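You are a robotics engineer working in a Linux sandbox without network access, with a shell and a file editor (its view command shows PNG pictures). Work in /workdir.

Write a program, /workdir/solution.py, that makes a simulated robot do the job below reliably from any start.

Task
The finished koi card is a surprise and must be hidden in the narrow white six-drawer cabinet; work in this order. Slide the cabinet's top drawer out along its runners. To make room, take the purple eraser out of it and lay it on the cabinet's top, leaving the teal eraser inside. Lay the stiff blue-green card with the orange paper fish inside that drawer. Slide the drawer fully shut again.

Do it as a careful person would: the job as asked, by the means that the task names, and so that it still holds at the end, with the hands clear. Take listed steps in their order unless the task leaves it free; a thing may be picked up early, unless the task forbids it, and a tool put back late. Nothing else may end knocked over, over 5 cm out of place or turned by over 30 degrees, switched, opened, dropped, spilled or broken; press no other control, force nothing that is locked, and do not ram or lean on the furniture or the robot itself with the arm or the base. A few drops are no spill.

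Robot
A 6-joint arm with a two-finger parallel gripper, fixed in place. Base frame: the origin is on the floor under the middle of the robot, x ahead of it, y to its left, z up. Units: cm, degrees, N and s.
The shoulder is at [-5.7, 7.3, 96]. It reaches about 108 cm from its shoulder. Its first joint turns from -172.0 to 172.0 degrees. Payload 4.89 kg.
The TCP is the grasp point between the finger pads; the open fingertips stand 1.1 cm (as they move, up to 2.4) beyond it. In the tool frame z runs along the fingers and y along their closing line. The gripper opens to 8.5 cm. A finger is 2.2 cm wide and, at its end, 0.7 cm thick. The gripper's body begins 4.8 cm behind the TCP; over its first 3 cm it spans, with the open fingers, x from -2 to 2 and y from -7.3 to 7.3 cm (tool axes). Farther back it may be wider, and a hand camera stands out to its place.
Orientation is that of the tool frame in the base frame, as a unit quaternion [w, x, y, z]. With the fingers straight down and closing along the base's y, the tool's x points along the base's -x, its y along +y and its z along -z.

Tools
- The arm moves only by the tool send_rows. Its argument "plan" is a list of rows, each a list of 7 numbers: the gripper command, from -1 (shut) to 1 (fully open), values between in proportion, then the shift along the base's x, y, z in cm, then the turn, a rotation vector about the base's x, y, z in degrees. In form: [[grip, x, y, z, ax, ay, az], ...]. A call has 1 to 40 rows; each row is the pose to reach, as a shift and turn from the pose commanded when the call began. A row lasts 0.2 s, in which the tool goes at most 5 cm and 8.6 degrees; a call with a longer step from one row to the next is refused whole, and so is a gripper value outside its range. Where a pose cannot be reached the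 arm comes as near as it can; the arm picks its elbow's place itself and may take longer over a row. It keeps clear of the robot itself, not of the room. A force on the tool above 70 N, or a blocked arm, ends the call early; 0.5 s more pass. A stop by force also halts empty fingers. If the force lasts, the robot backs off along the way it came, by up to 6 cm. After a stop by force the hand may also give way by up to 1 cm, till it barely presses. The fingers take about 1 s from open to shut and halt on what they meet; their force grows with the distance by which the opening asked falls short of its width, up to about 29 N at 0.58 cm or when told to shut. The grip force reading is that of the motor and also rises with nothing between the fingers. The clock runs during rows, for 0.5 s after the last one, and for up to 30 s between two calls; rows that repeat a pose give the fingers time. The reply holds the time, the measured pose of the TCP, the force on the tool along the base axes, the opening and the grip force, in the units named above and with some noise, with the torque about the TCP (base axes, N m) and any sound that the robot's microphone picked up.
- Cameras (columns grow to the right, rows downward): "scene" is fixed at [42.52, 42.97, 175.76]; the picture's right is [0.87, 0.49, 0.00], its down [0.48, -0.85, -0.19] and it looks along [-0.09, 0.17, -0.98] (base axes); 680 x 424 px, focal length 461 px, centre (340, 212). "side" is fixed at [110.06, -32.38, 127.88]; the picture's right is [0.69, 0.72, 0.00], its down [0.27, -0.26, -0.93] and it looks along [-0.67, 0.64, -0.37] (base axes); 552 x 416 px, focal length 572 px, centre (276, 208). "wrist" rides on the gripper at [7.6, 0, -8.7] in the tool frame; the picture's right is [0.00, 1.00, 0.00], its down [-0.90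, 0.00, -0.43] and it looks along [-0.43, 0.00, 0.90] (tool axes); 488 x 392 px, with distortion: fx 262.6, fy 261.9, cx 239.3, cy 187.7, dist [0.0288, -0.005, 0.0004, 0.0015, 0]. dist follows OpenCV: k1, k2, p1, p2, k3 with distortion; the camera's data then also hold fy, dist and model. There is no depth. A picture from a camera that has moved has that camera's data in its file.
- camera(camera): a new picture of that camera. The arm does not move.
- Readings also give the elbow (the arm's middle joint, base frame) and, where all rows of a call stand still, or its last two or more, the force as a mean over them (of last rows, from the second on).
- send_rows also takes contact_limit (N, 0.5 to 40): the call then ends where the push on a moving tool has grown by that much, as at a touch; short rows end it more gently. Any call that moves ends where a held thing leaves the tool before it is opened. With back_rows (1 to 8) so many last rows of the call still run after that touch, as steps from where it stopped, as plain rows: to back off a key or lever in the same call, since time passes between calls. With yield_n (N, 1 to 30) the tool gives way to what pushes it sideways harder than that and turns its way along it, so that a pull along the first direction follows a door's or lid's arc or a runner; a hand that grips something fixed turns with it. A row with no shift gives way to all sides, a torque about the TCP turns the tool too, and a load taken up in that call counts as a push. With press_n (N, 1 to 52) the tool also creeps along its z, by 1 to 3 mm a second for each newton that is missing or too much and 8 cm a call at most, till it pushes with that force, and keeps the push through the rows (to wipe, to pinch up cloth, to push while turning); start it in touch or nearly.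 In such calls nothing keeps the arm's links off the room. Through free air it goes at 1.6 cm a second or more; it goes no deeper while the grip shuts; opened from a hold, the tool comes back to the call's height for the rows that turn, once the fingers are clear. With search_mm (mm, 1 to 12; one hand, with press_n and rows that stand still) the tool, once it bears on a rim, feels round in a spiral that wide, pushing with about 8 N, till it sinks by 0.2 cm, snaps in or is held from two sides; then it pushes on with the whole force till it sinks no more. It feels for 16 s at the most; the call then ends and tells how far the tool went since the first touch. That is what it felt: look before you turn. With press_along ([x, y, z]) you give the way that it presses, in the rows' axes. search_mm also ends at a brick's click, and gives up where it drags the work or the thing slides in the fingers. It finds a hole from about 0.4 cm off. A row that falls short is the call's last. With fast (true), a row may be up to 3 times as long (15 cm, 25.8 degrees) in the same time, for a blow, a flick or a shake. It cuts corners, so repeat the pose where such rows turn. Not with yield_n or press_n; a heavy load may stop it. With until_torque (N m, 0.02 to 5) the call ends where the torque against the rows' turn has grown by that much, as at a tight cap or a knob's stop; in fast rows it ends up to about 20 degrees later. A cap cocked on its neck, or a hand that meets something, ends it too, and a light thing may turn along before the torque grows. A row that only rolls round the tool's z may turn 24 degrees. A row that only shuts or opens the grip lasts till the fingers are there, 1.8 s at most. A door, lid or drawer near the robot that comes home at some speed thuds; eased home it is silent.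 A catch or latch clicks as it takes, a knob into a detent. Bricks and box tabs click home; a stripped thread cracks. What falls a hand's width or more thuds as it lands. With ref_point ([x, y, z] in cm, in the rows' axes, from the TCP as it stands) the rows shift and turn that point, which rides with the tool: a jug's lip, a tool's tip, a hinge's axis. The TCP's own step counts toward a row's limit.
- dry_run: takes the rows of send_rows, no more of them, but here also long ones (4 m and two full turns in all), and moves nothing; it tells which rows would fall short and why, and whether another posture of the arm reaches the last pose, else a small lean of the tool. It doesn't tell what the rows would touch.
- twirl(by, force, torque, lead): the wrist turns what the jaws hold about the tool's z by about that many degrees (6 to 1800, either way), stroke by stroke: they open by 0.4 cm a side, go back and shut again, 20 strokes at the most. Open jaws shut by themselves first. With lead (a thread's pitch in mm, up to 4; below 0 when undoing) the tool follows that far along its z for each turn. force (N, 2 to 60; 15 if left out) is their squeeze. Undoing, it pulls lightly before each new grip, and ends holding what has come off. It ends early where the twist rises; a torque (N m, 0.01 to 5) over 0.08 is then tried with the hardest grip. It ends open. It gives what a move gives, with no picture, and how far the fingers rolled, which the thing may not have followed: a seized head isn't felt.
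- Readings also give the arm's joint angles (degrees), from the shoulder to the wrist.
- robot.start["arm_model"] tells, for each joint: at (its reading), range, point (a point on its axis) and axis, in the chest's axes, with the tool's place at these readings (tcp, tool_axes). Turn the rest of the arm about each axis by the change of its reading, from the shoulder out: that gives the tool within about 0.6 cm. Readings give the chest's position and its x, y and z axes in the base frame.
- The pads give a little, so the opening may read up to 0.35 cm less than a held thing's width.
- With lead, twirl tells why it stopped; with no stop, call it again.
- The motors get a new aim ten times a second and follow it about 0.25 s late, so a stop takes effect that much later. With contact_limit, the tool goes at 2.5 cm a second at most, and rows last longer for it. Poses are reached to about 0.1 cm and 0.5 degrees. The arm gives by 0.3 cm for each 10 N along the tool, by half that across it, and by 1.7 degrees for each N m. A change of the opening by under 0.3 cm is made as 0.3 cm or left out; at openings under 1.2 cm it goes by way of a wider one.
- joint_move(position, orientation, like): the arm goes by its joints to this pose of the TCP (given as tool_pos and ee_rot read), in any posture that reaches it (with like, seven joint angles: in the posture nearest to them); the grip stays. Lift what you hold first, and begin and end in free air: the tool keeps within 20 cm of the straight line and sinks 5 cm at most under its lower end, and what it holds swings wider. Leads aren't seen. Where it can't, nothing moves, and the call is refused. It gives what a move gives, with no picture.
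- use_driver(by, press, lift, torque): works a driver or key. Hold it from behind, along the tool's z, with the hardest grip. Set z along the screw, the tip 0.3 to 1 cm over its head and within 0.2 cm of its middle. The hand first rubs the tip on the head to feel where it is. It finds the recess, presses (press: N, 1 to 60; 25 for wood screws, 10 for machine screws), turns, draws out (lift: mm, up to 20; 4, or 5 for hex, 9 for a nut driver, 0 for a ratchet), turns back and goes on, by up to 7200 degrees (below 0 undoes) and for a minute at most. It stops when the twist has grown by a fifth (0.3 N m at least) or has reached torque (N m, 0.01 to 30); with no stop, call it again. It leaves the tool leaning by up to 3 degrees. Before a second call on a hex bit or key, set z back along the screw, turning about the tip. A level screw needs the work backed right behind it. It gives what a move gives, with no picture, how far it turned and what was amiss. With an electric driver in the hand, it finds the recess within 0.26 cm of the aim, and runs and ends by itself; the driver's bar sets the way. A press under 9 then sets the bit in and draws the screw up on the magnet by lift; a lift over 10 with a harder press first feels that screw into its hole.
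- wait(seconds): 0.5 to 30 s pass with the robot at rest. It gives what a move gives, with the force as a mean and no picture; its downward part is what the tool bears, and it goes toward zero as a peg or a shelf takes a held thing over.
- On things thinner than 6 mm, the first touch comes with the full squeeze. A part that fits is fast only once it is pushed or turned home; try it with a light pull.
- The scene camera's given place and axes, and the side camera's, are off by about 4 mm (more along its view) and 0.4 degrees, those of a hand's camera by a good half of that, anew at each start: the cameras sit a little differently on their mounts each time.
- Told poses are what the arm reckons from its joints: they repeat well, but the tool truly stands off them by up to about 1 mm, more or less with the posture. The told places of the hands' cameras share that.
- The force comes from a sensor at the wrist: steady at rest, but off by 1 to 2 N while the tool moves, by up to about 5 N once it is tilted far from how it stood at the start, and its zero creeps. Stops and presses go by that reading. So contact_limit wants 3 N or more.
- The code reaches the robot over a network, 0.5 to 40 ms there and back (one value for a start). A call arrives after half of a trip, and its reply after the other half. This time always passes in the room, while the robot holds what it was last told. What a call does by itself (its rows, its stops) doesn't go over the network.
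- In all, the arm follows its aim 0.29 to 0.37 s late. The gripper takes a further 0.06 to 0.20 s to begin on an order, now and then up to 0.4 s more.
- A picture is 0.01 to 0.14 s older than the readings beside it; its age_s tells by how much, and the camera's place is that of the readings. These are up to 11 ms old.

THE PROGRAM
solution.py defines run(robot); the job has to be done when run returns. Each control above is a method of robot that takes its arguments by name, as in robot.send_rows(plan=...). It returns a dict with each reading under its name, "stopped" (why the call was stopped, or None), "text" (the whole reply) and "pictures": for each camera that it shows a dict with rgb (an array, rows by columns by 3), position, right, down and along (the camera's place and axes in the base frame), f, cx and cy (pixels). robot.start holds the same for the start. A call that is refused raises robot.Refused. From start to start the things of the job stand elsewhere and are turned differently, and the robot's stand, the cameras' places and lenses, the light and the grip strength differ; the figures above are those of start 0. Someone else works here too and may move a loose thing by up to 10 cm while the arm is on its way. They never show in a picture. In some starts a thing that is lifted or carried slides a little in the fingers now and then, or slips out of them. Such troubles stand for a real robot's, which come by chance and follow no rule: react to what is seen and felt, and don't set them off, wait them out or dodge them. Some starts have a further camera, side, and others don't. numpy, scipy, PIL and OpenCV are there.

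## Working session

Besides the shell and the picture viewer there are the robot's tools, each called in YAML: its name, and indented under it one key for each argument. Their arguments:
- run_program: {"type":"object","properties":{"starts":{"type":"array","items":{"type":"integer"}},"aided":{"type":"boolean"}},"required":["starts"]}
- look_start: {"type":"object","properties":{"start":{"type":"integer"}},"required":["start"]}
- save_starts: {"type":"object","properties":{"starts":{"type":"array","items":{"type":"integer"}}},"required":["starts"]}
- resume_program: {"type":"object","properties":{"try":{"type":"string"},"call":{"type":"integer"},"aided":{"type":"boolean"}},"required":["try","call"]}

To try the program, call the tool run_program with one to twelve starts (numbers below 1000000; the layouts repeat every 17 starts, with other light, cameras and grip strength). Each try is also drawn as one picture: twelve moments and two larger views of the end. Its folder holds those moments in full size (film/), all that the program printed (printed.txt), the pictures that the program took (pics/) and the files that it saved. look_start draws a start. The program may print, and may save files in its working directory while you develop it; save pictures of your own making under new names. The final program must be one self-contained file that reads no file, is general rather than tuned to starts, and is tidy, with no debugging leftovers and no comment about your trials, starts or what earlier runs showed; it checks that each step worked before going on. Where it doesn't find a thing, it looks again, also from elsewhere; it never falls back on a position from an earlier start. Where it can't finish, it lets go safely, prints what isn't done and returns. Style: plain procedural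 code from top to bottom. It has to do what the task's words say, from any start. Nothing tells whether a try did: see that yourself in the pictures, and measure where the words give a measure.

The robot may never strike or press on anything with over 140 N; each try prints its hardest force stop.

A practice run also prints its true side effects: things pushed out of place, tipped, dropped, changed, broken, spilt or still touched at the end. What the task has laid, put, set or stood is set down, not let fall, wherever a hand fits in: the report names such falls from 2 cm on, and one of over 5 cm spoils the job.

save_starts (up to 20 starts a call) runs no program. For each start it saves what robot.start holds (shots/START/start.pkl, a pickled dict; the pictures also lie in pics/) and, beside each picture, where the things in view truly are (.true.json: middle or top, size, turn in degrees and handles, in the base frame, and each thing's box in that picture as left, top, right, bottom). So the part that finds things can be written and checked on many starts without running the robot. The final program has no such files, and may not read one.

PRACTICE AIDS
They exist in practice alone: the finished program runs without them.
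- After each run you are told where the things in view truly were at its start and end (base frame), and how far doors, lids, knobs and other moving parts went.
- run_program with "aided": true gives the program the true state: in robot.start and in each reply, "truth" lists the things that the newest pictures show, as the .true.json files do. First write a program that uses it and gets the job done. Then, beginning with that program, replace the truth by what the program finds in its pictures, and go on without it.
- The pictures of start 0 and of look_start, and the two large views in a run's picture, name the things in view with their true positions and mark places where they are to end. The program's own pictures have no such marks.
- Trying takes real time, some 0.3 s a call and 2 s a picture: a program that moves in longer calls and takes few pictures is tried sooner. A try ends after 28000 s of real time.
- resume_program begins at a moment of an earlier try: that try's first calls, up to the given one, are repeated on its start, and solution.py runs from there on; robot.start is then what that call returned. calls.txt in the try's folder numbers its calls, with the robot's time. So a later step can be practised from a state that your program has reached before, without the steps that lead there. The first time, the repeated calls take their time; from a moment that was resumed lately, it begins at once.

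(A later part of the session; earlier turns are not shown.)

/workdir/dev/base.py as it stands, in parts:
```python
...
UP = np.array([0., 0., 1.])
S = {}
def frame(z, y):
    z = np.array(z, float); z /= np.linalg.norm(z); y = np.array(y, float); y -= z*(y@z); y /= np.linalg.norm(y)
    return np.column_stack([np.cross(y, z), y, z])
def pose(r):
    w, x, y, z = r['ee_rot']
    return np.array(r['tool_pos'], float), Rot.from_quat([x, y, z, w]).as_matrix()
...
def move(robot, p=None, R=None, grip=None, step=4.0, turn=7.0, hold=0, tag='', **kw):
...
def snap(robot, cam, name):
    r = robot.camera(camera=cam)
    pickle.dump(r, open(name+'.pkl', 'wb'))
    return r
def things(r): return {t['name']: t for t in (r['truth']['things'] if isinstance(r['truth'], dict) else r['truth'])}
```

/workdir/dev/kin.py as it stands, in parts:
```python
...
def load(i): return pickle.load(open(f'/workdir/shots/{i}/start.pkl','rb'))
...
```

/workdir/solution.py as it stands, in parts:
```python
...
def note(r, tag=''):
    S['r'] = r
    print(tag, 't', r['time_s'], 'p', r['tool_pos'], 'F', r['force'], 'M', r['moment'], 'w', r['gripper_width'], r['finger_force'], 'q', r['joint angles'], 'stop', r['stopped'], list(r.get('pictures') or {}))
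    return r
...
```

View /workdir/pics/a.png

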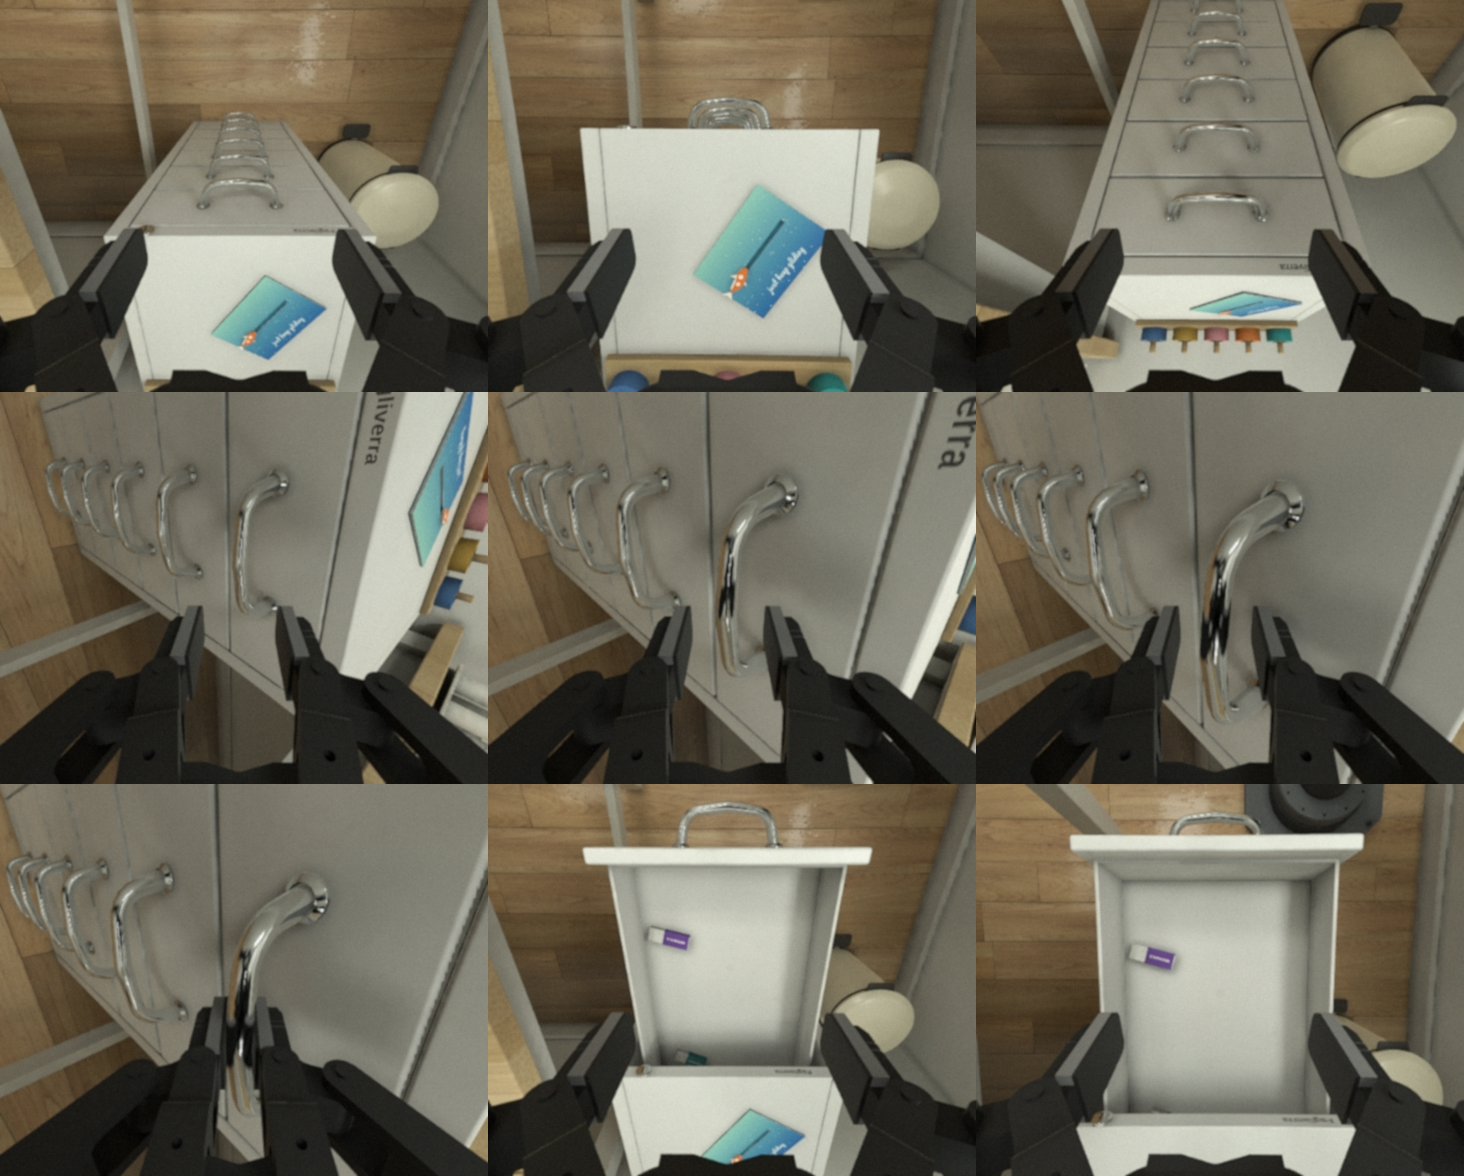

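```bash
cd /workdir/dev; cat > cam.py <<'E'
import numpy as np, cv2, pickle
def K(c): return np.array([[c['f'],0,c['cx']],[0,c.get('fy',c['f']),c['cy']],[0,0,1.]])
def axes(c): return np.array([c['right'],c['down'],c['along']],float)
def project(c,P):
    P=np.asarray(P,float); X=(P-c['position'])@axes(c).T
    x=X[...,0]/X[...,2];y=X[...,1]/X[...,2]
    k1,k2,p1,p2,k3=c.get('dist',np.zeros(5)); r=x*x+y*y; g=1+k1*r+k2*r*r+k3*r**3
    return np.stack([c['f']*(x*g+2*p1*x*y+p2*(r+2*x*x))+c['cx'],c.get('fy',c['f'])*(y*g+p1*(r+2*y*y)+2*p2*x*y)+c['cy']],-1)
def ray(c,px):
    n=cv2.undistortPoints(np.array(px,float).reshape(-1,1,2),K(c),np.array(c.get('dist',np.zeros(5)),float)).reshape(-1,2)
    return np.c_[n,np.ones(len(n))]@axes(c)
def onz(c,px,z):
    d=ray(c,px); return c['position']+d*((z-c['position'][2])/d[:,2])[:,None]
def tri(obs):
    A=np.zeros((3,3));b=np.zeros(3)
    for c,px in obs:
        d=ray(c,px)[0];d/=np.linalg.norm(d);M=np.eye(3)-np.outer(d,d);A+=M;b+=M@c['position']
    return np.linalg.solve(A,b)
def pic(path): return list(pickle.load(open(path,'rb'))['pictures'].values())[0]
E
python3 - <<'E'
from cam import *
np.set_printoptions(precision=2,suppress=True)
R='/workdir/runs/002_start1/'
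v={n:pic(R+f'v{n}.pkl') for n in [1,2,3,4,5,6,7,9,10]}
print('top front corners',onz(v[2],[(92,128.5),(390,129)],72), onz(v[1],[(105,237),(377,237)],72))
print('rack front',onz(v[2],[(120,356),(361,358)],73))
print('panel top corners', tri([(v[9],(95,64)),(v[10],(93,52))]),tri([(v[9],(383,64)),(v[10],(387,52))]),tri([(v[9],(97,79)),(v[10],(96,65))]))
print('floor front', tri([(v[9],(147,84)),(v[10],(147,96))]))
ims=[cv2.resize(v[n]['rgb'][y:y+200,60:420],None,fx=2.5,fy=2.5,interpolation=cv2.INTER_CUBIC) for n,y in [(9,0),(10,0),(9,180),(10,192)]]
cv2.imwrite('/workdir/pics/a.png',np.vstack([np.hstack(ims[:2]),np.hstack(ims[2:])])[:,:,::-1])
ims=[pic(R+n+'.pkl')['rgb'] for n in ['s4','s6','s8','s10']]
cv2.imwrite('/workdir/pics/b.png',np.vstack([np.hstack(ims[:2]),np.hstack(ims[2:])])[:,:,::-1])
E
grep -A0 "stopped in row" /workdir/runs/002_start1/printed.txt | cut -c130-700
```

```text
top front corners [[48.75 69.57 72.  ]
 [14.94 69.53 72.  ]] [[48.62 69.65 72.  ]
 [14.77 69.72 72.  ]]
rack front [[47.33 98.48 73.  ]
 [16.21 98.49 73.  ]]
panel top corners [46.49 40.36 69.4 ] [17.02 40.37 69.11] [46.27 41.72 69.77]
floor front [43.92 42.73 61.82]
] stop stopped in row 6: the force on the tool changed by as much as was asked; the commanded pose now lies on the row's line, as far along as the tool got []
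```

View /workdir/pics/b.png

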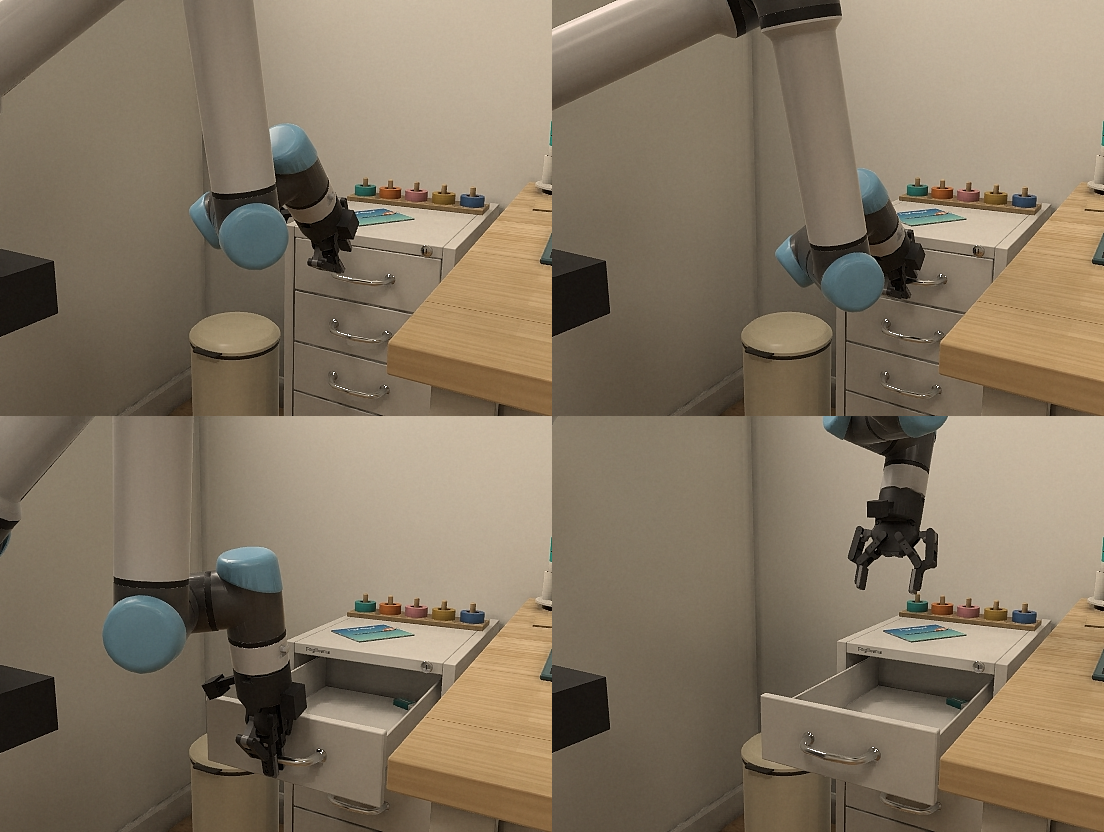

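```bash
cd /workdir; cat dev/base.py > solution.py; cat >> solution.py <<'E'
def run(robot):
    S['r'] = robot.start; S['g'] = 1
    T = things(robot.start)
    d = T['top paper cabinet drawer']; h = np.array(d['handles'][0]); v = -np.array(d['axis']); v /= np.linalg.norm(v); u = np.cross(v, UP)
    o = h+4*v; o[2] = 0
    def P(a, b, z): return o+a*u+b*v+z*UP
    def tool(t, y):
        t = np.radians(t); return frame(v*np.sin(t)-UP*np.cos(t), y)
    move(robot, P(0, 1, 100), tool(0, -u), tag='view1'); snap(robot, 'wrist', 'top')
    Rg = tool(30, v); g = h-0.8*Rg[:, 2]
    move(robot, P(0, -12, 85), Rg, grip=3.0, tag='pre')
    move(robot, g-6*Rg[:, 2], Rg, grip=3.0, tag='pre'); snap(robot, 'wrist', 'handle')
    move(robot, g, Rg, tag='in', contact_limit=8)
    move(robot, grip=0, hold=2, tag='shut')
    move(robot, g-35.5*v, Rg, step=1.0, tag='pull', contact_limit=25)
    move(robot, grip=3.0, hold=2, tag='open')
    p, R = pose(S['r'])
    move(robot, p-6*R[:, 2], tag='up')
    move(robot, p-6*R[:, 2]+16*UP, tag='up')
    move(robot, P(0, -16, 88), tool(0, -u), grip=8.5, tag='view'); r = snap(robot, 'wrist', 'drawer'); 
    for t in r['truth']:
        if t['name'] == 'eraser':
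            c = np.array(t['centre'])-o
            print('ERASER', round(c@u, 1), round(c@v, 1), round((t['yaw']-np.degrees(np.arctan2(u[1], u[0]))+90) % 180-90), t)
    snap(robot, 'scene', 'scene_open')
E
```

```text
(no output)
```

run_program:
  starts: [12,3,6]
  aided: true

```text
start 12: the program ran to its end; ended at 32 s after 14 calls; force stops 0; side effects: none; picture: runs/003_start12/film.png
truly, at the start (base frame, cm): top paper cabinet drawer middle [27.0, 77.9, 62.6], slid to 0.0 (shut 0.0, open 36.5); paper cabinet top top [27.0, 87.1, 72.0], turned 0.0 degrees; koi slider card middle [22.1, 72.2, 72.2], turned -104.0 degrees
truly, at the end (base frame, cm): top paper cabinet drawer middle [27.0, 50.9, 62.6], slid to 27.07 (shut 0.0, open 36.5); eraser middle [35.3, 56.7, 60.5], turned -28.0 degrees; paper cabinet top top [27.0, 87.1, 72.0], turned 0.0 degrees; koi slider card middle [22.1, 72.2, 72.2], turned -104.0 degrees; top paper cabinet drawer inside top [27.0, 59.1, 59.9], turned 0.0 degrees; paper koi middle [23.4, 76.1, 72.5], slid to 0.0 (shut 0.0, open 8.6); eraser middle [28.7, 69.9, 60.5], turned -25.0 degrees; stamp platform middle [67.5, 51.5, 79.1], turned 0.0 degrees; stamp platform lid middle [67.5, 63.4, 89.4], turned to 105.0 degrees (shut -1.0, open 105.0)
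truly, parts that move: top paper cabinet drawer slides from 0 (shut) to 365 (open) mm: 0 at the start, 0 to 270.7 on the way, 270.7 at the end; paper koi slides from 0 (shut) to 86 (open) mm: 0 at the start, 0 to 0 on the way, 0 at the end; stamp platform lid turns from -1 (shut) to 105 (open) degrees: 105 at the start, 105 to 105 on the way, 105 at the end; second paper cabinet drawer slides from 0 (shut) to 365 (open) mm: 0 at the start, 0 to 0 on the way, 0 at the end; third paper cabinet drawer slides from 0 (shut) to 365 (open) mm: 0 at the start, 0 to 0 on the way, 0 at the end; fourth paper cabinet drawer slides from 0 (shut) to 365 (open) mm: 0 at the start, 0 to 0 on the way, 0 at the end
view1 t 3.2 p [26.91, 65.58, 99.97] F [-0.4, -0.4, -0.7] M [0.07, -0.07, -0.01] w 8.53 0.1 q [61.1, 27.3, 0.0, 76.8, 104.2, 90.1, -28.7] stop None []
pre t 6.6 p [27.09, 52.62, 85.06] F [-2.0, 1.0, -1.7] M [-0.06, -0.24, -0.1] w 3.04 0.1 q [45.4, 19.9, 0.0, 129.6, 172.1, 69.4, 49.3] stop None []
pre t 8.0 p [26.94, 57.24, 70.23] F [-2.4, 1.1, -1.1] M [-0.1, -0.3, -0.13] w 3.04 0.1 q [49.5, 45.9, 0.0, 121.8, 191.1, 71.2, 53.6] stop None []
in t 11.0 p [27.03, 60.17, 65.11] F [-2.3, 1.3, -1.5] M [-0.1, -0.28, -0.13] w 3.04 0.1 q [51.5, 54.8, 0.0, 115.1, 194.4, 71.7, 55.7] stop None []
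shut t 12.6 p [27.03, 60.19, 65.13] F [-1.5, 2.0, -1.1] M [-0.12, -0.28, -0.07] w 1.25 24.7 q [51.7, 54.9, 0.0, 115.2, 194.9, 72.2, 55.5] stop None []
pull t 24.1 p [27.1, 33.16, 65.14] F [0.9, 4.2, 2.2] M [-0.14, -0.19, 0.04] w 1.2 25.0 q [17.9, 58.7, 0.0, 151.5, 220.7, 61.2, 20.2] stop None []
open t 26.3 p [27.1, 33.15, 65.14] F [-2.4, 1.6, -1.9] M [-0.11, -0.27, -0.14] w 2.95 0.1 q [17.9, 58.8, 0.0, 151.5, 220.7, 61.2, 20.1] stop None []
up t 27.3 p [26.99, 31.29, 68.11] F [-2.5, 1.4, -2.5] M [-0.04, -0.3, -0.15] w 2.95 0.0 q [14.2, 51.3, 0.0, 155.9, 215.0, 60.9, 16.0] stop None []
up t 28.3 p [27.03, 30.97, 73.42] F [-2.1, 1.3, -2.3] M [-0.04, -0.26, -0.12] w 2.95 0.2 q [13.3, 33.8, 0.0, 159.0, 200.1, 60.6, 15.2] stop None []
view t 31.6 p [26.93, 48.54, 88.02] F [-0.6, 0.1, -0.7] M [0.0, -0.07, 0.0] w 8.53 0.2 q [52.1, 14.8, 0.0, 114.6, 129.5, 90.1, -38.1] stop None []
ERASER 8.3 -7.9 -28 {'name': 'eraser', 'centre': [35.3, 56.7, 60.5], 'size': [6.2, 2.2, 1.2], 'yaw': -28.0, 'tilt': 0, 'foot_top_z': [59.9, 61.0]}
ERASER 1.7 5.3 -25 {'name': 'eraser', 'centre': [28.7, 69.9, 60.5], 'size': [6.2, 2.2, 1.2], 'yaw': -25.0, 'tilt': 0, 'foot_top_z': [59.9, 61.0]}

start 3: the program ran to its end; ended at 35 s after 14 calls; force stops 0; side effects: none; picture: runs/003_start3/film.png
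truly, at the start (base frame, cm): top paper cabinet drawer middle [32.0, 77.9, 62.6], slid to 0.0 (shut 0.0, open 36.5); paper cabinet top top [32.0, 87.1, 72.0], turned 0.0 degrees; koi slider card middle [27.8, 83.8, 72.2], turned -70.0 degrees; stamp platform middle [72.5, 51.5, 79.1], turned 0.0 degrees
truly, at the end (base frame, cm): top paper cabinet drawer middle [32.0, 44.3, 62.6], slid to 33.59 (shut 0.0, open 36.5); eraser middle [29.3, 57.9, 60.5], turned 164.0 degrees; paper cabinet top top [32.0, 87.1, 72.0], turned 0.0 degrees; koi slider card middle [27.8, 83.8, 72.2], turned -70.0 degrees; top paper cabinet drawer inside top [32.0, 52.6, 59.9], turned 0.0 degrees; eraser middle [39.0, 60.2, 60.5], turned -25.0 degrees; stamp platform middle [72.5, 51.5, 79.1], turned 0.0 degrees; paper koi middle [26.7, 87.8, 72.5], slid to 0.0 (shut 0.0, open 8.6); stamp platform lid middle [72.5, 63.4, 89.4], turned to 105.0 degrees (shut -1.0, open 105.0)
truly, parts that move: top paper cabinet drawer slides from 0 (shut) to 365 (open) mm: 0 at the start, 0 to 335.9 on the way, 335.9 at the end; paper koi slides from 0 (shut) to 86 (open) mm: 0 at the start, 0 to 0 on the way, 0 at the end; stamp platform lid turns from -1 (shut) to 105 (open) degrees: 105 at the start, 105 to 105 on the way, 105 at the end; second paper cabinet drawer slides from 0 (shut) to 365 (open) mm: 0 at the start, 0 to 0 on the way, 0 at the end; third paper cabinet drawer slides from 0 (shut) to 365 (open) mm: 0 at the start, 0 to 0 on the way, 0 at the end; fourth paper cabinet drawer slides from 0 (shut) to 365 (open) mm: 0 at the start, 0 to 0 on the way, 0 at the end
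view1 t 3.3 p [31.95, 65.62, 99.98] F [0.4, 0.4, -0.2] M [-0.04, 0.06, -0.01] w 8.51 0.0 q [57.6, 29.7, 0.0, 73.2, 102.9, 90.3, -32.4] stop None []
pre t 6.8 p [32.02, 52.56, 85.05] F [0.1, 1.4, -0.1] M [-0.13, 0.03, 0.02] w 3.0 0.1 q [41.0, 21.8, 0.0, 126.0, 169.0, 67.6, 45.2] stop None []
pre t 8.3 p [32.03, 57.24, 70.24] F [0.5, 1.1, 0.4] M [-0.13, 0.08, 0.04] w 3.0 0.1 q [45.1, 46.5, 0.0, 118.3, 186.9, 69.2, 49.1] stop None []
in t 11.4 p [32.01, 60.16, 65.13] F [0.2, 1.1, -0.4] M [-0.08, 0.04, 0.03] w 3.0 0.1 q [47.3, 55.1, 0.0, 111.8, 189.9, 70.1, 51.3] stop None []
shut t 13.1 p [32.02, 60.16, 65.12] F [0.4, 0.5, 0.2] M [-0.28, -0.07, -0.13] w 1.19 27.7 q [47.5, 54.9, 0.0, 111.7, 189.3, 70.5, 51.3] stop None []
pull t 27.5 p [32.0, 26.62, 65.13] F [-0.1, 4.5, 4.1] M [-0.23, 0.01, 0.01] w 1.19 27.7 q [2.3, 54.7, 0.0, 152.9, 209.1, 59.9, 2.6] stop None []
open t 29.6 p [32.0, 26.59, 65.13] F [0.1, 1.8, 0.1] M [-0.19, 0.03, 0.01] w 2.97 0.0 q [2.2, 54.8, 0.0, 152.9, 209.1, 59.9, 2.6] stop None []
up t 30.6 p [31.93, 23.6, 70.25] F [-0.7, 1.4, -1.1] M [-0.07, -0.06, -0.04] w 2.97 0.0 q [-4.5, 39.4, 0.0, 158.6, 195.6, 59.9, -5.1] stop None []
up t 31.5 p [31.92, 23.59, 71.7] F [0.1, 0.8, 0.0] M [-0.06, 0.03, 0.01] w 2.97 0.0 q [-4.4, 33.9, 0.0, 159.0, 190.5, 59.9, -5.1] stop None []
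view t 35.0 p [31.97, 48.58, 88.07] F [0.4, 0.1, -0.1] M [0.0, 0.06, 0.0] w 8.51 0.1 q [47.7, 17.3, 0.0, 111.0, 128.3, 89.9, -42.3] stop None []
ERASER -2.7 -6.7 -16 {'name': 'eraser', 'centre': [29.3, 57.9, 60.5], 'size': [6.2, 2.2, 1.2], 'yaw': 164.0, 'tilt': 0, 'foot_top_z': [59.9, 61.0]}
ERASER 7.0 -4.4 -25 {'name': 'eraser', 'centre': [39.0, 60.2, 60.5], 'size': [6.2, 2.2, 1.2], 'yaw': -25.0, 'tilt': 0, 'foot_top_z': [59.9, 61.0]}

start 6: the program ran to its end; ended at 34 s after 14 calls; force stops 0; side effects: none; picture: runs/003_start6/film.png
truly, at the start (base frame, cm): top paper cabinet drawer middle [81.3, 36.0, 62.6], slid to 0.0 (shut 0.0, open 36.5); paper cabinet top top [87.8, 42.5, 72.0], turned -45.0 degrees; koi slider card middle [79.5, 29.3, 72.2], turned -107.0 degrees; paper koi middle [81.1, 33.2, 72.5], slid to 0.0 (shut 0.0, open 8.6)
truly, at the end (base frame, cm): top paper cabinet drawer middle [56.5, 11.3, 62.6], slid to 35.0 (shut 0.0, open 36.5); eraser middle [70.4, 31.2, 60.5], turned 171.0 degrees; paper cabinet top top [87.8, 42.5, 72.0], turned -45.0 degrees; koi slider card middle [79.5, 29.3, 72.2], turned -107.0 degrees; top paper cabinet drawer inside top [62.4, 17.1, 59.9], turned -45.0 degrees; paper koi middle [81.1, 33.2, 72.5], slid to 0.0 (shut 0.0, open 8.6); eraser middle [79.3, 24.1, 60.5], turned -70.0 degrees; stamp platform middle [91.2, -11.3, 79.1], turned -45.0 degrees; stamp platform lid middle [99.6, -2.9, 89.4], turned to 105.0 degrees (shut -1.0, open 105.0)
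truly, parts that move: top paper cabinet drawer slides from 0 (shut) to 365 (open) mm: 0 at the start, 0 to 350 on the way, 350 at the end; paper koi slides from 0 (shut) to 86 (open) mm: 0 at the start, 0 to 0 on the way, 0 at the end; stamp platform lid turns from -1 (shut) to 105 (open) degrees: 105 at the start, 105 to 105 on the way, 105 at the end; second paper cabinet drawer slides from 0 (shut) to 365 (open) mm: 0 at the start, 0 to 0 on the way, 0 at the end; third paper cabinet drawer slides from 0 (shut) to 365 (open) mm: 0 at the start, 0 to 0 on the way, 0 at the end; fourth paper cabinet drawer slides from 0 (shut) to 365 (open) mm: 0 at the start, 0 to 0 on the way, 0 at the end
view1 t 2.2 p [72.51, 27.28, 99.94] F [-0.1, -0.1, 0.2] M [0.01, -0.02, -0.02] w 8.53 0.0 q [11.6, 31.8, 0.0, 69.8, 101.2, 90.1, -33.7] stop None []
pre t 5.7 p [63.32, 18.14, 85.0] F [0.4, 0.1, 0.2] M [0.0, 0.06, 0.01] w 3.04 0.1 q [-4.3, 23.2, 0.0, 123.3, 167.5, 68.2, 45.3] stop None []
pre t 7.1 p [66.64, 21.46, 70.3] F [0.4, 0.6, -0.2] M [-0.05, 0.06, 0.0] w 3.04 0.1 q [-0.5, 47.0, 0.0, 115.7, 184.7, 69.2, 48.3] stop None []
in t 10.2 p [68.63, 23.49, 65.1] F [-0.1, 0.7, 0.6] M [-0.11, 0.02, -0.04] w 3.04 0.0 q [1.6, 55.6, 0.0, 109.3, 187.7, 69.8, 50.9] stop None []
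shut t 11.8 p [68.67, 23.41, 65.02] F [-2.0, -1.5, 0.2] M [-0.2, 0.1, -0.03] w 1.2 24.2 q [1.5, 55.7, 0.0, 109.3, 187.6, 69.8, 50.9] stop None []
pull t 26.4 p [43.87, -1.27, 65.07] F [1.8, 2.1, -0.7] M [-0.04, -0.08, -0.15] w 1.2 23.8 q [-44.4, 52.7, 0.0, 151.3, 204.2, 59.7, 0.9] stop None []
open t 28.1 p [43.82, -1.26, 65.24] F [0.2, 0.9, 0.4] M [-0.11, 0.06, -0.04] w 2.95 0.0 q [-44.3, 52.2, 0.0, 151.5, 204.1, 60.0, 0.7] stop None []
up t 29.1 p [41.68, -3.4, 70.4] F [0.4, 1.2, -0.3] M [-0.09, 0.05, -0.05] w 2.95 0.0 q [-50.8, 36.7, 0.0, 156.6, 190.0, 60.1, -6.7] stop None []
up t 30.9 p [41.71, -3.37, 86.43] F [-0.2, 0.2, -0.1] M [-0.01, -0.01, -0.03] w 2.95 0.0 q [-50.6, -12.7, 0.0, 151.5, 135.5, 60.1, -6.6] stop None []
view t 34.4 p [60.57, 15.34, 88.02] F [0.1, -0.2, 0.5] M [0.04, 0.02, 0.01] w 8.53 0.1 q [2.1, 19.3, 0.0, 108.3, 127.5, 90.0, -43.0] stop None []
ERASER -4.2 2.2 36 {'name': 'eraser', 'centre': [70.4, 31.2, 60.5], 'size': [6.2, 2.2, 1.2], 'yaw': 171.0, 'tilt': 0, 'foot_top_z': [59.9, 61.0]}
ERASER 7.1 3.5 -25 {'name': 'eraser', 'centre': [79.3, 24.1, 60.5], 'size': [6.2, 2.2, 1.2], 'yaw': -70.0, 'tilt': 0, 'foot_top_z': [59.9, 61.0]}
```

```bash
cd /workdir/runs; ls; cut -c1-250 *start12/printed.txt
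```

```text
002_start1
003_start12
003_start3
003_start6
view1 t 3.2 p [26.91, 65.58, 99.97] F [-0.4, -0.4, -0.7] M [0.07, -0.07, -0.01] w 8.53 0.1 q [61.1, 27.3, 0.0, 76.8, 104.2, 90.1, -28.7] stop None []
pre t 6.6 p [27.09, 52.62, 85.06] F [-2.0, 1.0, -1.7] M [-0.06, -0.24, -0.1] w 3.04 0.1 q [45.4, 19.9, 0.0, 129.6, 172.1, 69.4, 49.3] stop None []
pre t 8.0 p [26.94, 57.24, 70.23] F [-2.4, 1.1, -1.1] M [-0.1, -0.3, -0.13] w 3.04 0.1 q [49.5, 45.9, 0.0, 121.8, 191.1, 71.2, 53.6] stop None []
in t 11.0 p [27.03, 60.17, 65.11] F [-2.3, 1.3, -1.5] M [-0.1, -0.28, -0.13] w 3.04 0.1 q [51.5, 54.8, 0.0, 115.1, 194.4, 71.7, 55.7] stop None []
shut t 12.6 p [27.03, 60.19, 65.13] F [-1.5, 2.0, -1.1] M [-0.12, -0.28, -0.07] w 1.25 24.7 q [51.7, 54.9, 0.0, 115.2, 194.9, 72.2, 55.5] stop None []
pull t 24.1 p [27.1, 33.16, 65.14] F [0.9, 4.2, 2.2] M [-0.14, -0.19, 0.04] w 1.2 25.0 q [17.9, 58.7, 0.0, 151.5, 220.7, 61.2, 20.2] stop None []
open t 26.3 p [27.1, 33.15, 65.14] F [-2.4, 1.6, -1.9] M [-0.11, -0.27, -0.14] w 2.95 0.1 q [17.9, 58.8, 0.0, 151.5, 220.7, 61.2, 20.1] stop None []
up t 27.3 p [26.99, 31.29, 68.11] F [-2.5, 1.4, -2.5] M [-0.04, -0.3, -0.15] w 2.95 0.0 q [14.2, 51.3, 0.0, 155.9, 215.0, 60.9, 16.0] stop None []
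up t 28.3 p [27.03, 30.97, 73.42] F [-2.1, 1.3, -2.3] M [-0.04, -0.26, -0.12] w 2.95 0.2 q [13.3, 33.8, 0.0, 159.0, 200.1, 60.6, 15.2] stop None []
view t 31.6 p [26.93, 48.54, 88.02] F [-0.6, 0.1, -0.7] M [0.0, -0.07, 0.0] w 8.53 0.2 q [52.1, 14.8, 0.0, 114.6, 129.5, 90.1, -38.1] stop None []
ERASER 8.3 -7.9 -28 {'name': 'eraser', 'centre': [35.3, 56.7, 60.5], 'size': [6.2, 2.2, 1.2], 'yaw': -28.0, 'tilt': 0, 'foot_top_z': [59.9, 61.0]}
ERASER 1.7 5.3 -25 {'name': 'eraser', 'centre': [28.7, 69.9, 60.5], 'size': [6.2, 2.2, 1.2], 'yaw': -25.0, 'tilt': 0, 'foot_top_z': [59.9, 61.0]}
```

```bash
cd /workdir; sed -i "s/^    print(tag, 't'/    if S.get('v'): print(tag, 't'/; s/% 180-90), t)/% 180-90))/" solution.py; grep -n "ERASER\|S.get('v')" solution.py | cut -c1-120
```

```text
14:    if S.get('v'): print(tag, 't', r['time_s'], 'p', r['tool_pos'], 'F', r['force'], 'M', r['moment'], 'w', r['grippe
57:            print('ERASER', round(c@u, 1), round(c@v, 1), round((t['yaw']-np.degrees(np.arctan2(u[1], u[0]))+90) % 18
```

run_program:
  starts: [0,1,2,4,5,7,8]
  aided: true

```text
start 0: the program ran to its end; ended at 36 s after 14 calls; force stops 0; side effects: none; picture: runs/004_start0/film.png
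truly, at the start (base frame, cm): top paper cabinet drawer middle [32.0, 87.9, 62.6], slid to 0.0 (shut 0.0, open 36.5); paper cabinet top top [32.0, 97.1, 72.0], turned 0.0 degrees; koi slider card middle [41.1, 81.3, 72.2], turned -35.0 degrees
truly, at the end (base frame, cm): top paper cabinet drawer middle [32.0, 52.5, 62.6], slid to 35.45 (shut 0.0, open 36.5); eraser middle [28.1, 62.3, 60.5], turned 37.0 degrees; paper cabinet top top [32.0, 97.1, 72.0], turned 0.0 degrees; koi slider card middle [41.1, 81.3, 72.2], turned -35.0 degrees; top paper cabinet drawer inside top [32.0, 60.8, 59.9], turned 0.0 degrees; paper koi middle [38.0, 84.0, 72.5], slid to 0.0 (shut 0.0, open 8.6); eraser middle [34.3, 71.6, 60.5], turned -25.0 degrees; stamp platform middle [72.5, 61.5, 79.1], turned 0.0 degrees; stamp platform lid middle [72.5, 73.4, 89.4], turned to 105.0 degrees (shut -1.0, open 105.0)
truly, parts that move: top paper cabinet drawer slides from 0 (shut) to 365 (open) mm: 0 at the start, 0 to 354.5 on the way, 354.5 at the end; paper koi slides from 0 (shut) to 86 (open) mm: 0 at the start, 0 to 0 on the way, 0 at the end; stamp platform lid turns from -1 (shut) to 105 (open) degrees: 105 at the start, 105 to 105 on the way, 105 at the end; second paper cabinet drawer slides from 0 (shut) to 365 (open) mm: 0 at the start, 0 to 0 on the way, 0 at the end; third paper cabinet drawer slides from 0 (shut) to 365 (open) mm: 0 at the start, 0 to 0 on the way, 0 at the end; fourth paper cabinet drawer slides from 0 (shut) to 365 (open) mm: 0 at the start, 0 to 0 on the way, 0 at the end
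ERASER -3.9 -12.3 37
ERASER 2.3 -3.0 -25

start 1: the program ran to its end; ended at 37 s after 14 calls; force stops 0; side effects: none; picture: runs/004_start1/film.png
truly, at the start (base frame, cm): top paper cabinet drawer middle [32.0, 82.9, 62.6], slid to 0.0 (shut 0.0, open 36.5); paper cabinet top top [32.0, 92.1, 72.0], turned 0.0 degrees; koi slider card middle [28.0, 84.7, 72.2], turned -124.0 degrees; paper koi middle [30.6, 87.9, 72.5], slid to 0.0 (shut 0.0, open 8.6)
truly, at the end (base frame, cm): top paper cabinet drawer middle [32.0, 47.6, 62.6], slid to 35.32 (shut 0.0, open 36.5); eraser middle [40.8, 47.2, 60.5], turned -15.0 degrees; paper cabinet top top [32.0, 92.1, 72.0], turned 0.0 degrees; koi slider card middle [28.0, 84.7, 72.2], turned -124.0 degrees; top paper cabinet drawer inside top [32.0, 55.9, 59.9], turned 0.0 degrees; eraser middle [39.0, 71.3, 60.5], turned -25.0 degrees; paper koi middle [30.6, 87.9, 72.5], slid to 0.0 (shut 0.0, open 8.6); stamp platform middle [72.5, 56.5, 79.1], turned 0.0 degrees; stamp platform lid middle [72.5, 68.4, 89.4], turned to 105.0 degrees (shut -1.0, open 105.0)
truly, parts that move: top paper cabinet drawer slides from 0 (shut) to 365 (open) mm: 0 at the start, 0 to 353.2 on the way, 353.2 at the end; paper koi slides from 0 (shut) to 86 (open) mm: 0 at the start, 0 to 0 on the way, 0 at the end; stamp platform lid turns from -1 (shut) to 105 (open) degrees: 105 at the start, 105 to 105 on the way, 105 at the end; second paper cabinet drawer slides from 0 (shut) to 365 (open) mm: 0 at the start, 0 to 0 on the way, 0 at the end; third paper cabinet drawer slides from 0 (shut) to 365 (open) mm: 0 at the start, 0 to 0 on the way, 0 at the end; fourth paper cabinet drawer slides from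 0 (shut) to 365 (open) mm: 0 at the start, 0 to 0 on the way, 0 at the end
ERASER 8.8 -22.4 -15
ERASER 7.0 1.7 -25

start 2: the program ran to its end; ended at 36 s after 14 calls; force stops 0; side effects: none; picture: runs/004_start2/film.png
truly, at the start (base frame, cm): top paper cabinet drawer middle [37.0, 82.9, 62.6], slid to 0.0 (shut 0.0, open 36.5); paper cabinet top top [37.0, 92.1, 72.0], turned 0.0 degrees; koi slider card middle [42.7, 75.4, 72.2], turned 96.0 degrees
truly, at the end (base frame, cm): top paper cabinet drawer middle [37.0, 47.5, 62.6], slid to 35.42 (shut 0.0, open 36.5); eraser middle [46.6, 46.9, 60.5], turned 168.0 degrees; paper cabinet top top [37.0, 92.1, 72.0], turned 0.0 degrees; koi slider card middle [42.7, 75.4, 72.2], turned 96.0 degrees; top paper cabinet drawer inside top [37.0, 55.8, 59.9], turned 0.0 degrees; paper koi middle [42.7, 71.3, 72.5], slid to 0.0 (shut 0.0, open 8.6); eraser middle [40.2, 66.6, 60.5], turned -25.0 degrees; stamp platform middle [77.5, 56.5, 79.1], turned 0.0 degrees; stamp platform lid middle [77.5, 68.4, 89.4], turned to 105.0 degrees (shut -1.0, open 105.0)
truly, parts that move: top paper cabinet drawer slides from 0 (shut) to 365 (open) mm: 0 at the start, 0 to 354.2 on the way, 354.2 at the end; paper koi slides from 0 (shut) to 86 (open) mm: 0 at the start, 0 to 0 on the way, 0 at the end; stamp platform lid turns from -1 (shut) to 105 (open) degrees: 105 at the start, 105 to 105 on the way, 105 at the end; second paper cabinet drawer slides from 0 (shut) to 365 (open) mm: 0 at the start, 0 to 0 on the way, 0 at the end; third paper cabinet drawer slides from 0 (shut) to 365 (open) mm: 0 at the start, 0 to 0 on the way, 0 at the end; fourth paper cabinet drawer slides from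 0 (shut) to 365 (open) mm: 0 at the start, 0 to 0 on the way, 0 at the end
ERASER 9.6 -22.7 -12
ERASER 3.2 -3.0 -25

start 4: the program ran to its end; ended at 36 s after 14 calls; force stops 0; side effects: none; picture: runs/004_start4/film.png
truly, at the start (base frame, cm): top paper cabinet drawer middle [32.0, 82.9, 62.6], slid to 0.0 (shut 0.0, open 36.5); paper cabinet top top [32.0, 92.1, 72.0], turned 0.0 degrees; koi slider card middle [21.8, 85.1, 72.2], turned 2.0 degrees; stamp platform middle [72.5, 56.5, 79.1], turned 0.0 degrees
truly, at the end (base frame, cm): top paper cabinet drawer middle [32.0, 47.5, 62.6], slid to 35.46 (shut 0.0, open 36.5); eraser middle [22.8, 46.8, 60.5], turned -167.0 degrees; paper cabinet top top [32.0, 92.1, 72.0], turned 0.0 degrees; koi slider card middle [21.8, 85.1, 72.2], turned 2.0 degrees; top paper cabinet drawer inside top [32.0, 55.7, 59.9], turned 0.0 degrees; eraser middle [35.9, 66.5, 60.5], turned -25.0 degrees; paper koi middle [17.7, 85.4, 72.5], slid to 0.0 (shut 0.0, open 8.6); stamp platform middle [72.5, 56.5, 79.1], turned 0.0 degrees; stamp platform lid middle [72.5, 68.4, 89.4], turned to 105.0 degrees (shut -1.0, open 105.0)
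truly, parts that move: top paper cabinet drawer slides from 0 (shut) to 365 (open) mm: 0 at the start, 0 to 354.6 on the way, 354.6 at the end; paper koi slides from 0 (shut) to 86 (open) mm: 0 at the start, 0 to 0 on the way, 0 at the end; stamp platform lid turns from -1 (shut) to 105 (open) degrees: 105 at the start, 105 to 105 on the way, 105 at the end; second paper cabinet drawer slides from 0 (shut) to 365 (open) mm: 0 at the start, 0 to 0 on the way, 0 at the end; third paper cabinet drawer slides from 0 (shut) to 365 (open) mm: 0 at the start, 0 to 0 on the way, 0 at the end; fourth paper cabinet drawer slides from 0 (shut) to 365 (open) mm: 0 at the start, 0 to 0 on the way, 0 at the end
ERASER -9.2 -22.8 13
ERASER 3.9 -3.1 -25

start 5: the program ran to its end; ended at 36 s after 14 calls; force stops 0; side effects: none; picture: runs/004_start5/film.png
truly, at the start (base frame, cm): top paper cabinet drawer middle [37.0, 82.9, 62.6], slid to 0.0 (shut 0.0, open 36.5); paper cabinet top top [37.0, 92.1, 72.0], turned 0.0 degrees; koi slider card middle [34.3, 85.1, 72.2], turned -3.0 degrees; paper koi middle [30.2, 85.7, 72.5], slid to 0.0 (shut 0.0, open 8.6)
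truly, at the end (base frame, cm): top paper cabinet drawer middle [37.0, 47.6, 62.6], slid to 35.37 (shut 0.0, open 36.5); eraser middle [35.2, 42.6, 60.5], turned -150.0 degrees; paper cabinet top top [37.0, 92.1, 72.0], turned 0.0 degrees; koi slider card middle [34.3, 85.1, 72.2], turned -3.0 degrees; top paper cabinet drawer inside top [37.0, 55.8, 59.9], turned 0.0 degrees; eraser middle [35.9, 66.6, 60.5], turned -25.0 degrees; paper koi middle [30.2, 85.7, 72.5], slid to 0.0 (shut 0.0, open 8.6); stamp platform middle [77.5, 56.5, 79.1], turned 0.0 degrees; stamp platform lid middle [77.5, 68.4, 89.4], turned to 105.0 degrees (shut -1.0, open 105.0)
truly, parts that move: top paper cabinet drawer slides from 0 (shut) to 365 (open) mm: 0 at the start, 0 to 353.7 on the way, 353.7 at the end; paper koi slides from 0 (shut) to 86 (open) mm: 0 at the start, 0 to 0 on the way, 0 at the end; stamp platform lid turns from -1 (shut) to 105 (open) degrees: 105 at the start, 105 to 105 on the way, 105 at the end; second paper cabinet drawer slides from 0 (shut) to 365 (open) mm: 0 at the start, 0 to 0 on the way, 0 at the end; third paper cabinet drawer slides from 0 (shut) to 365 (open) mm: 0 at the start, 0 to 0 on the way, 0 at the end; fourth paper cabinet drawer slides from 0 (shut) to 365 (open) mm: 0 at the start, 0 to 0 on the way, 0 at the end
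ERASER -1.8 -27.0 30
ERASER -1.1 -3.0 -25

start 7: the program ran to its end; ended at 34 s after 14 calls; force stops 0; side effects: none; picture: runs/004_start7/film.png
truly, at the start (base frame, cm): top paper cabinet drawer middle [27.0, 82.9, 62.6], slid to 0.0 (shut 0.0, open 36.5); paper cabinet top top [27.0, 92.1, 72.0], turned 0.0 degrees; koi slider card middle [36.7, 77.6, 72.2], turned -117.0 degrees
truly, at the end (base frame, cm): top paper cabinet drawer middle [27.0, 51.0, 62.6], slid to 31.94 (shut 0.0, open 36.5); eraser middle [23.0, 48.6, 60.5], turned 121.0 degrees; paper cabinet top top [27.0, 92.1, 72.0], turned 0.0 degrees; koi slider card middle [36.7, 77.6, 72.2], turned -117.0 degrees; top paper cabinet drawer inside top [27.0, 59.3, 59.9], turned 0.0 degrees; paper koi middle [38.9, 81.1, 72.5], slid to 0.0 (shut 0.0, open 8.6); eraser middle [34.0, 74.6, 60.5], turned -26.0 degrees; stamp platform middle [67.5, 56.5, 79.1], turned 0.0 degrees; stamp platform lid middle [67.5, 68.4, 89.4], turned to 105.0 degrees (shut -1.0, open 105.0)
truly, parts that move: top paper cabinet drawer slides from 0 (shut) to 365 (open) mm: 0 at the start, 0 to 319.4 on the way, 319.4 at the end; paper koi slides from 0 (shut) to 86 (open) mm: 0 at the start, 0 to 0 on the way, 0 at the end; stamp platform lid turns from -1 (shut) to 105 (open) degrees: 105 at the start, 105 to 105 on the way, 105 at the end; second paper cabinet drawer slides from 0 (shut) to 365 (open) mm: 0 at the start, 0 to 0 on the way, 0 at the end; third paper cabinet drawer slides from 0 (shut) to 365 (open) mm: 0 at the start, 0 to 0 on the way, 0 at the end; fourth paper cabinet drawer slides from 0 (shut) to 365 (open) mm: 0 at the start, 0 to 0 on the way, 0 at the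 end
ERASER -4.0 -21.0 -59
ERASER 7.0 5.0 -26

start 8: the program ran to its end; ended at 36 s after 14 calls; force stops 0; side effects: none; picture: runs/004_start8/film.png
truly, at the start (base frame, cm): top paper cabinet drawer middle [32.0, 82.9, 62.6], slid to 0.0 (shut 0.0, open 36.5); paper cabinet top top [32.0, 92.1, 72.0], turned 0.0 degrees; koi slider card middle [25.6, 78.4, 72.2], turned 167.0 degrees; stamp platform middle [72.5, 56.5, 79.1], turned 0.0 degrees
truly, at the end (base frame, cm): top paper cabinet drawer middle [32.0, 47.4, 62.6], slid to 35.5 (shut 0.0, open 36.5); eraser middle [25.3, 46.2, 60.5], turned 173.0 degrees; paper cabinet top top [32.0, 92.1, 72.0], turned 0.0 degrees; koi slider card middle [25.6, 78.4, 72.2], turned 167.0 degrees; top paper cabinet drawer inside top [32.0, 55.7, 59.9], turned 0.0 degrees; paper koi middle [29.5, 77.2, 72.5], slid to 0.0 (shut 0.0, open 8.6); eraser middle [30.9, 66.5, 60.5], turned -26.0 degrees; stamp platform middle [72.5, 56.5, 79.1], turned 0.0 degrees; stamp platform lid middle [72.5, 68.4, 89.4], turned to 105.0 degrees (shut -1.0, open 105.0)
truly, parts that move: top paper cabinet drawer slides from 0 (shut) to 365 (open) mm: 0 at the start, 0 to 355 on the way, 355 at the end; paper koi slides from 0 (shut) to 86 (open) mm: 0 at the start, 0 to 0 on the way, 0 at the end; stamp platform lid turns from -1 (shut) to 105 (open) degrees: 105 at the start, 105 to 105 on the way, 105 at the end; second paper cabinet drawer slides from 0 (shut) to 365 (open) mm: 0 at the start, 0 to 0 on the way, 0 at the end; third paper cabinet drawer slides from 0 (shut) to 365 (open) mm: 0 at the start, 0 to 0 on the way, 0 at the end; fourth paper cabinet drawer slides from 0 (shut) to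 365 (open) mm: 0 at the start, 0 to 0 on the way, 0 at the end
ERASER -6.7 -23.4 -7
ERASER -1.1 -3.1 -26
```

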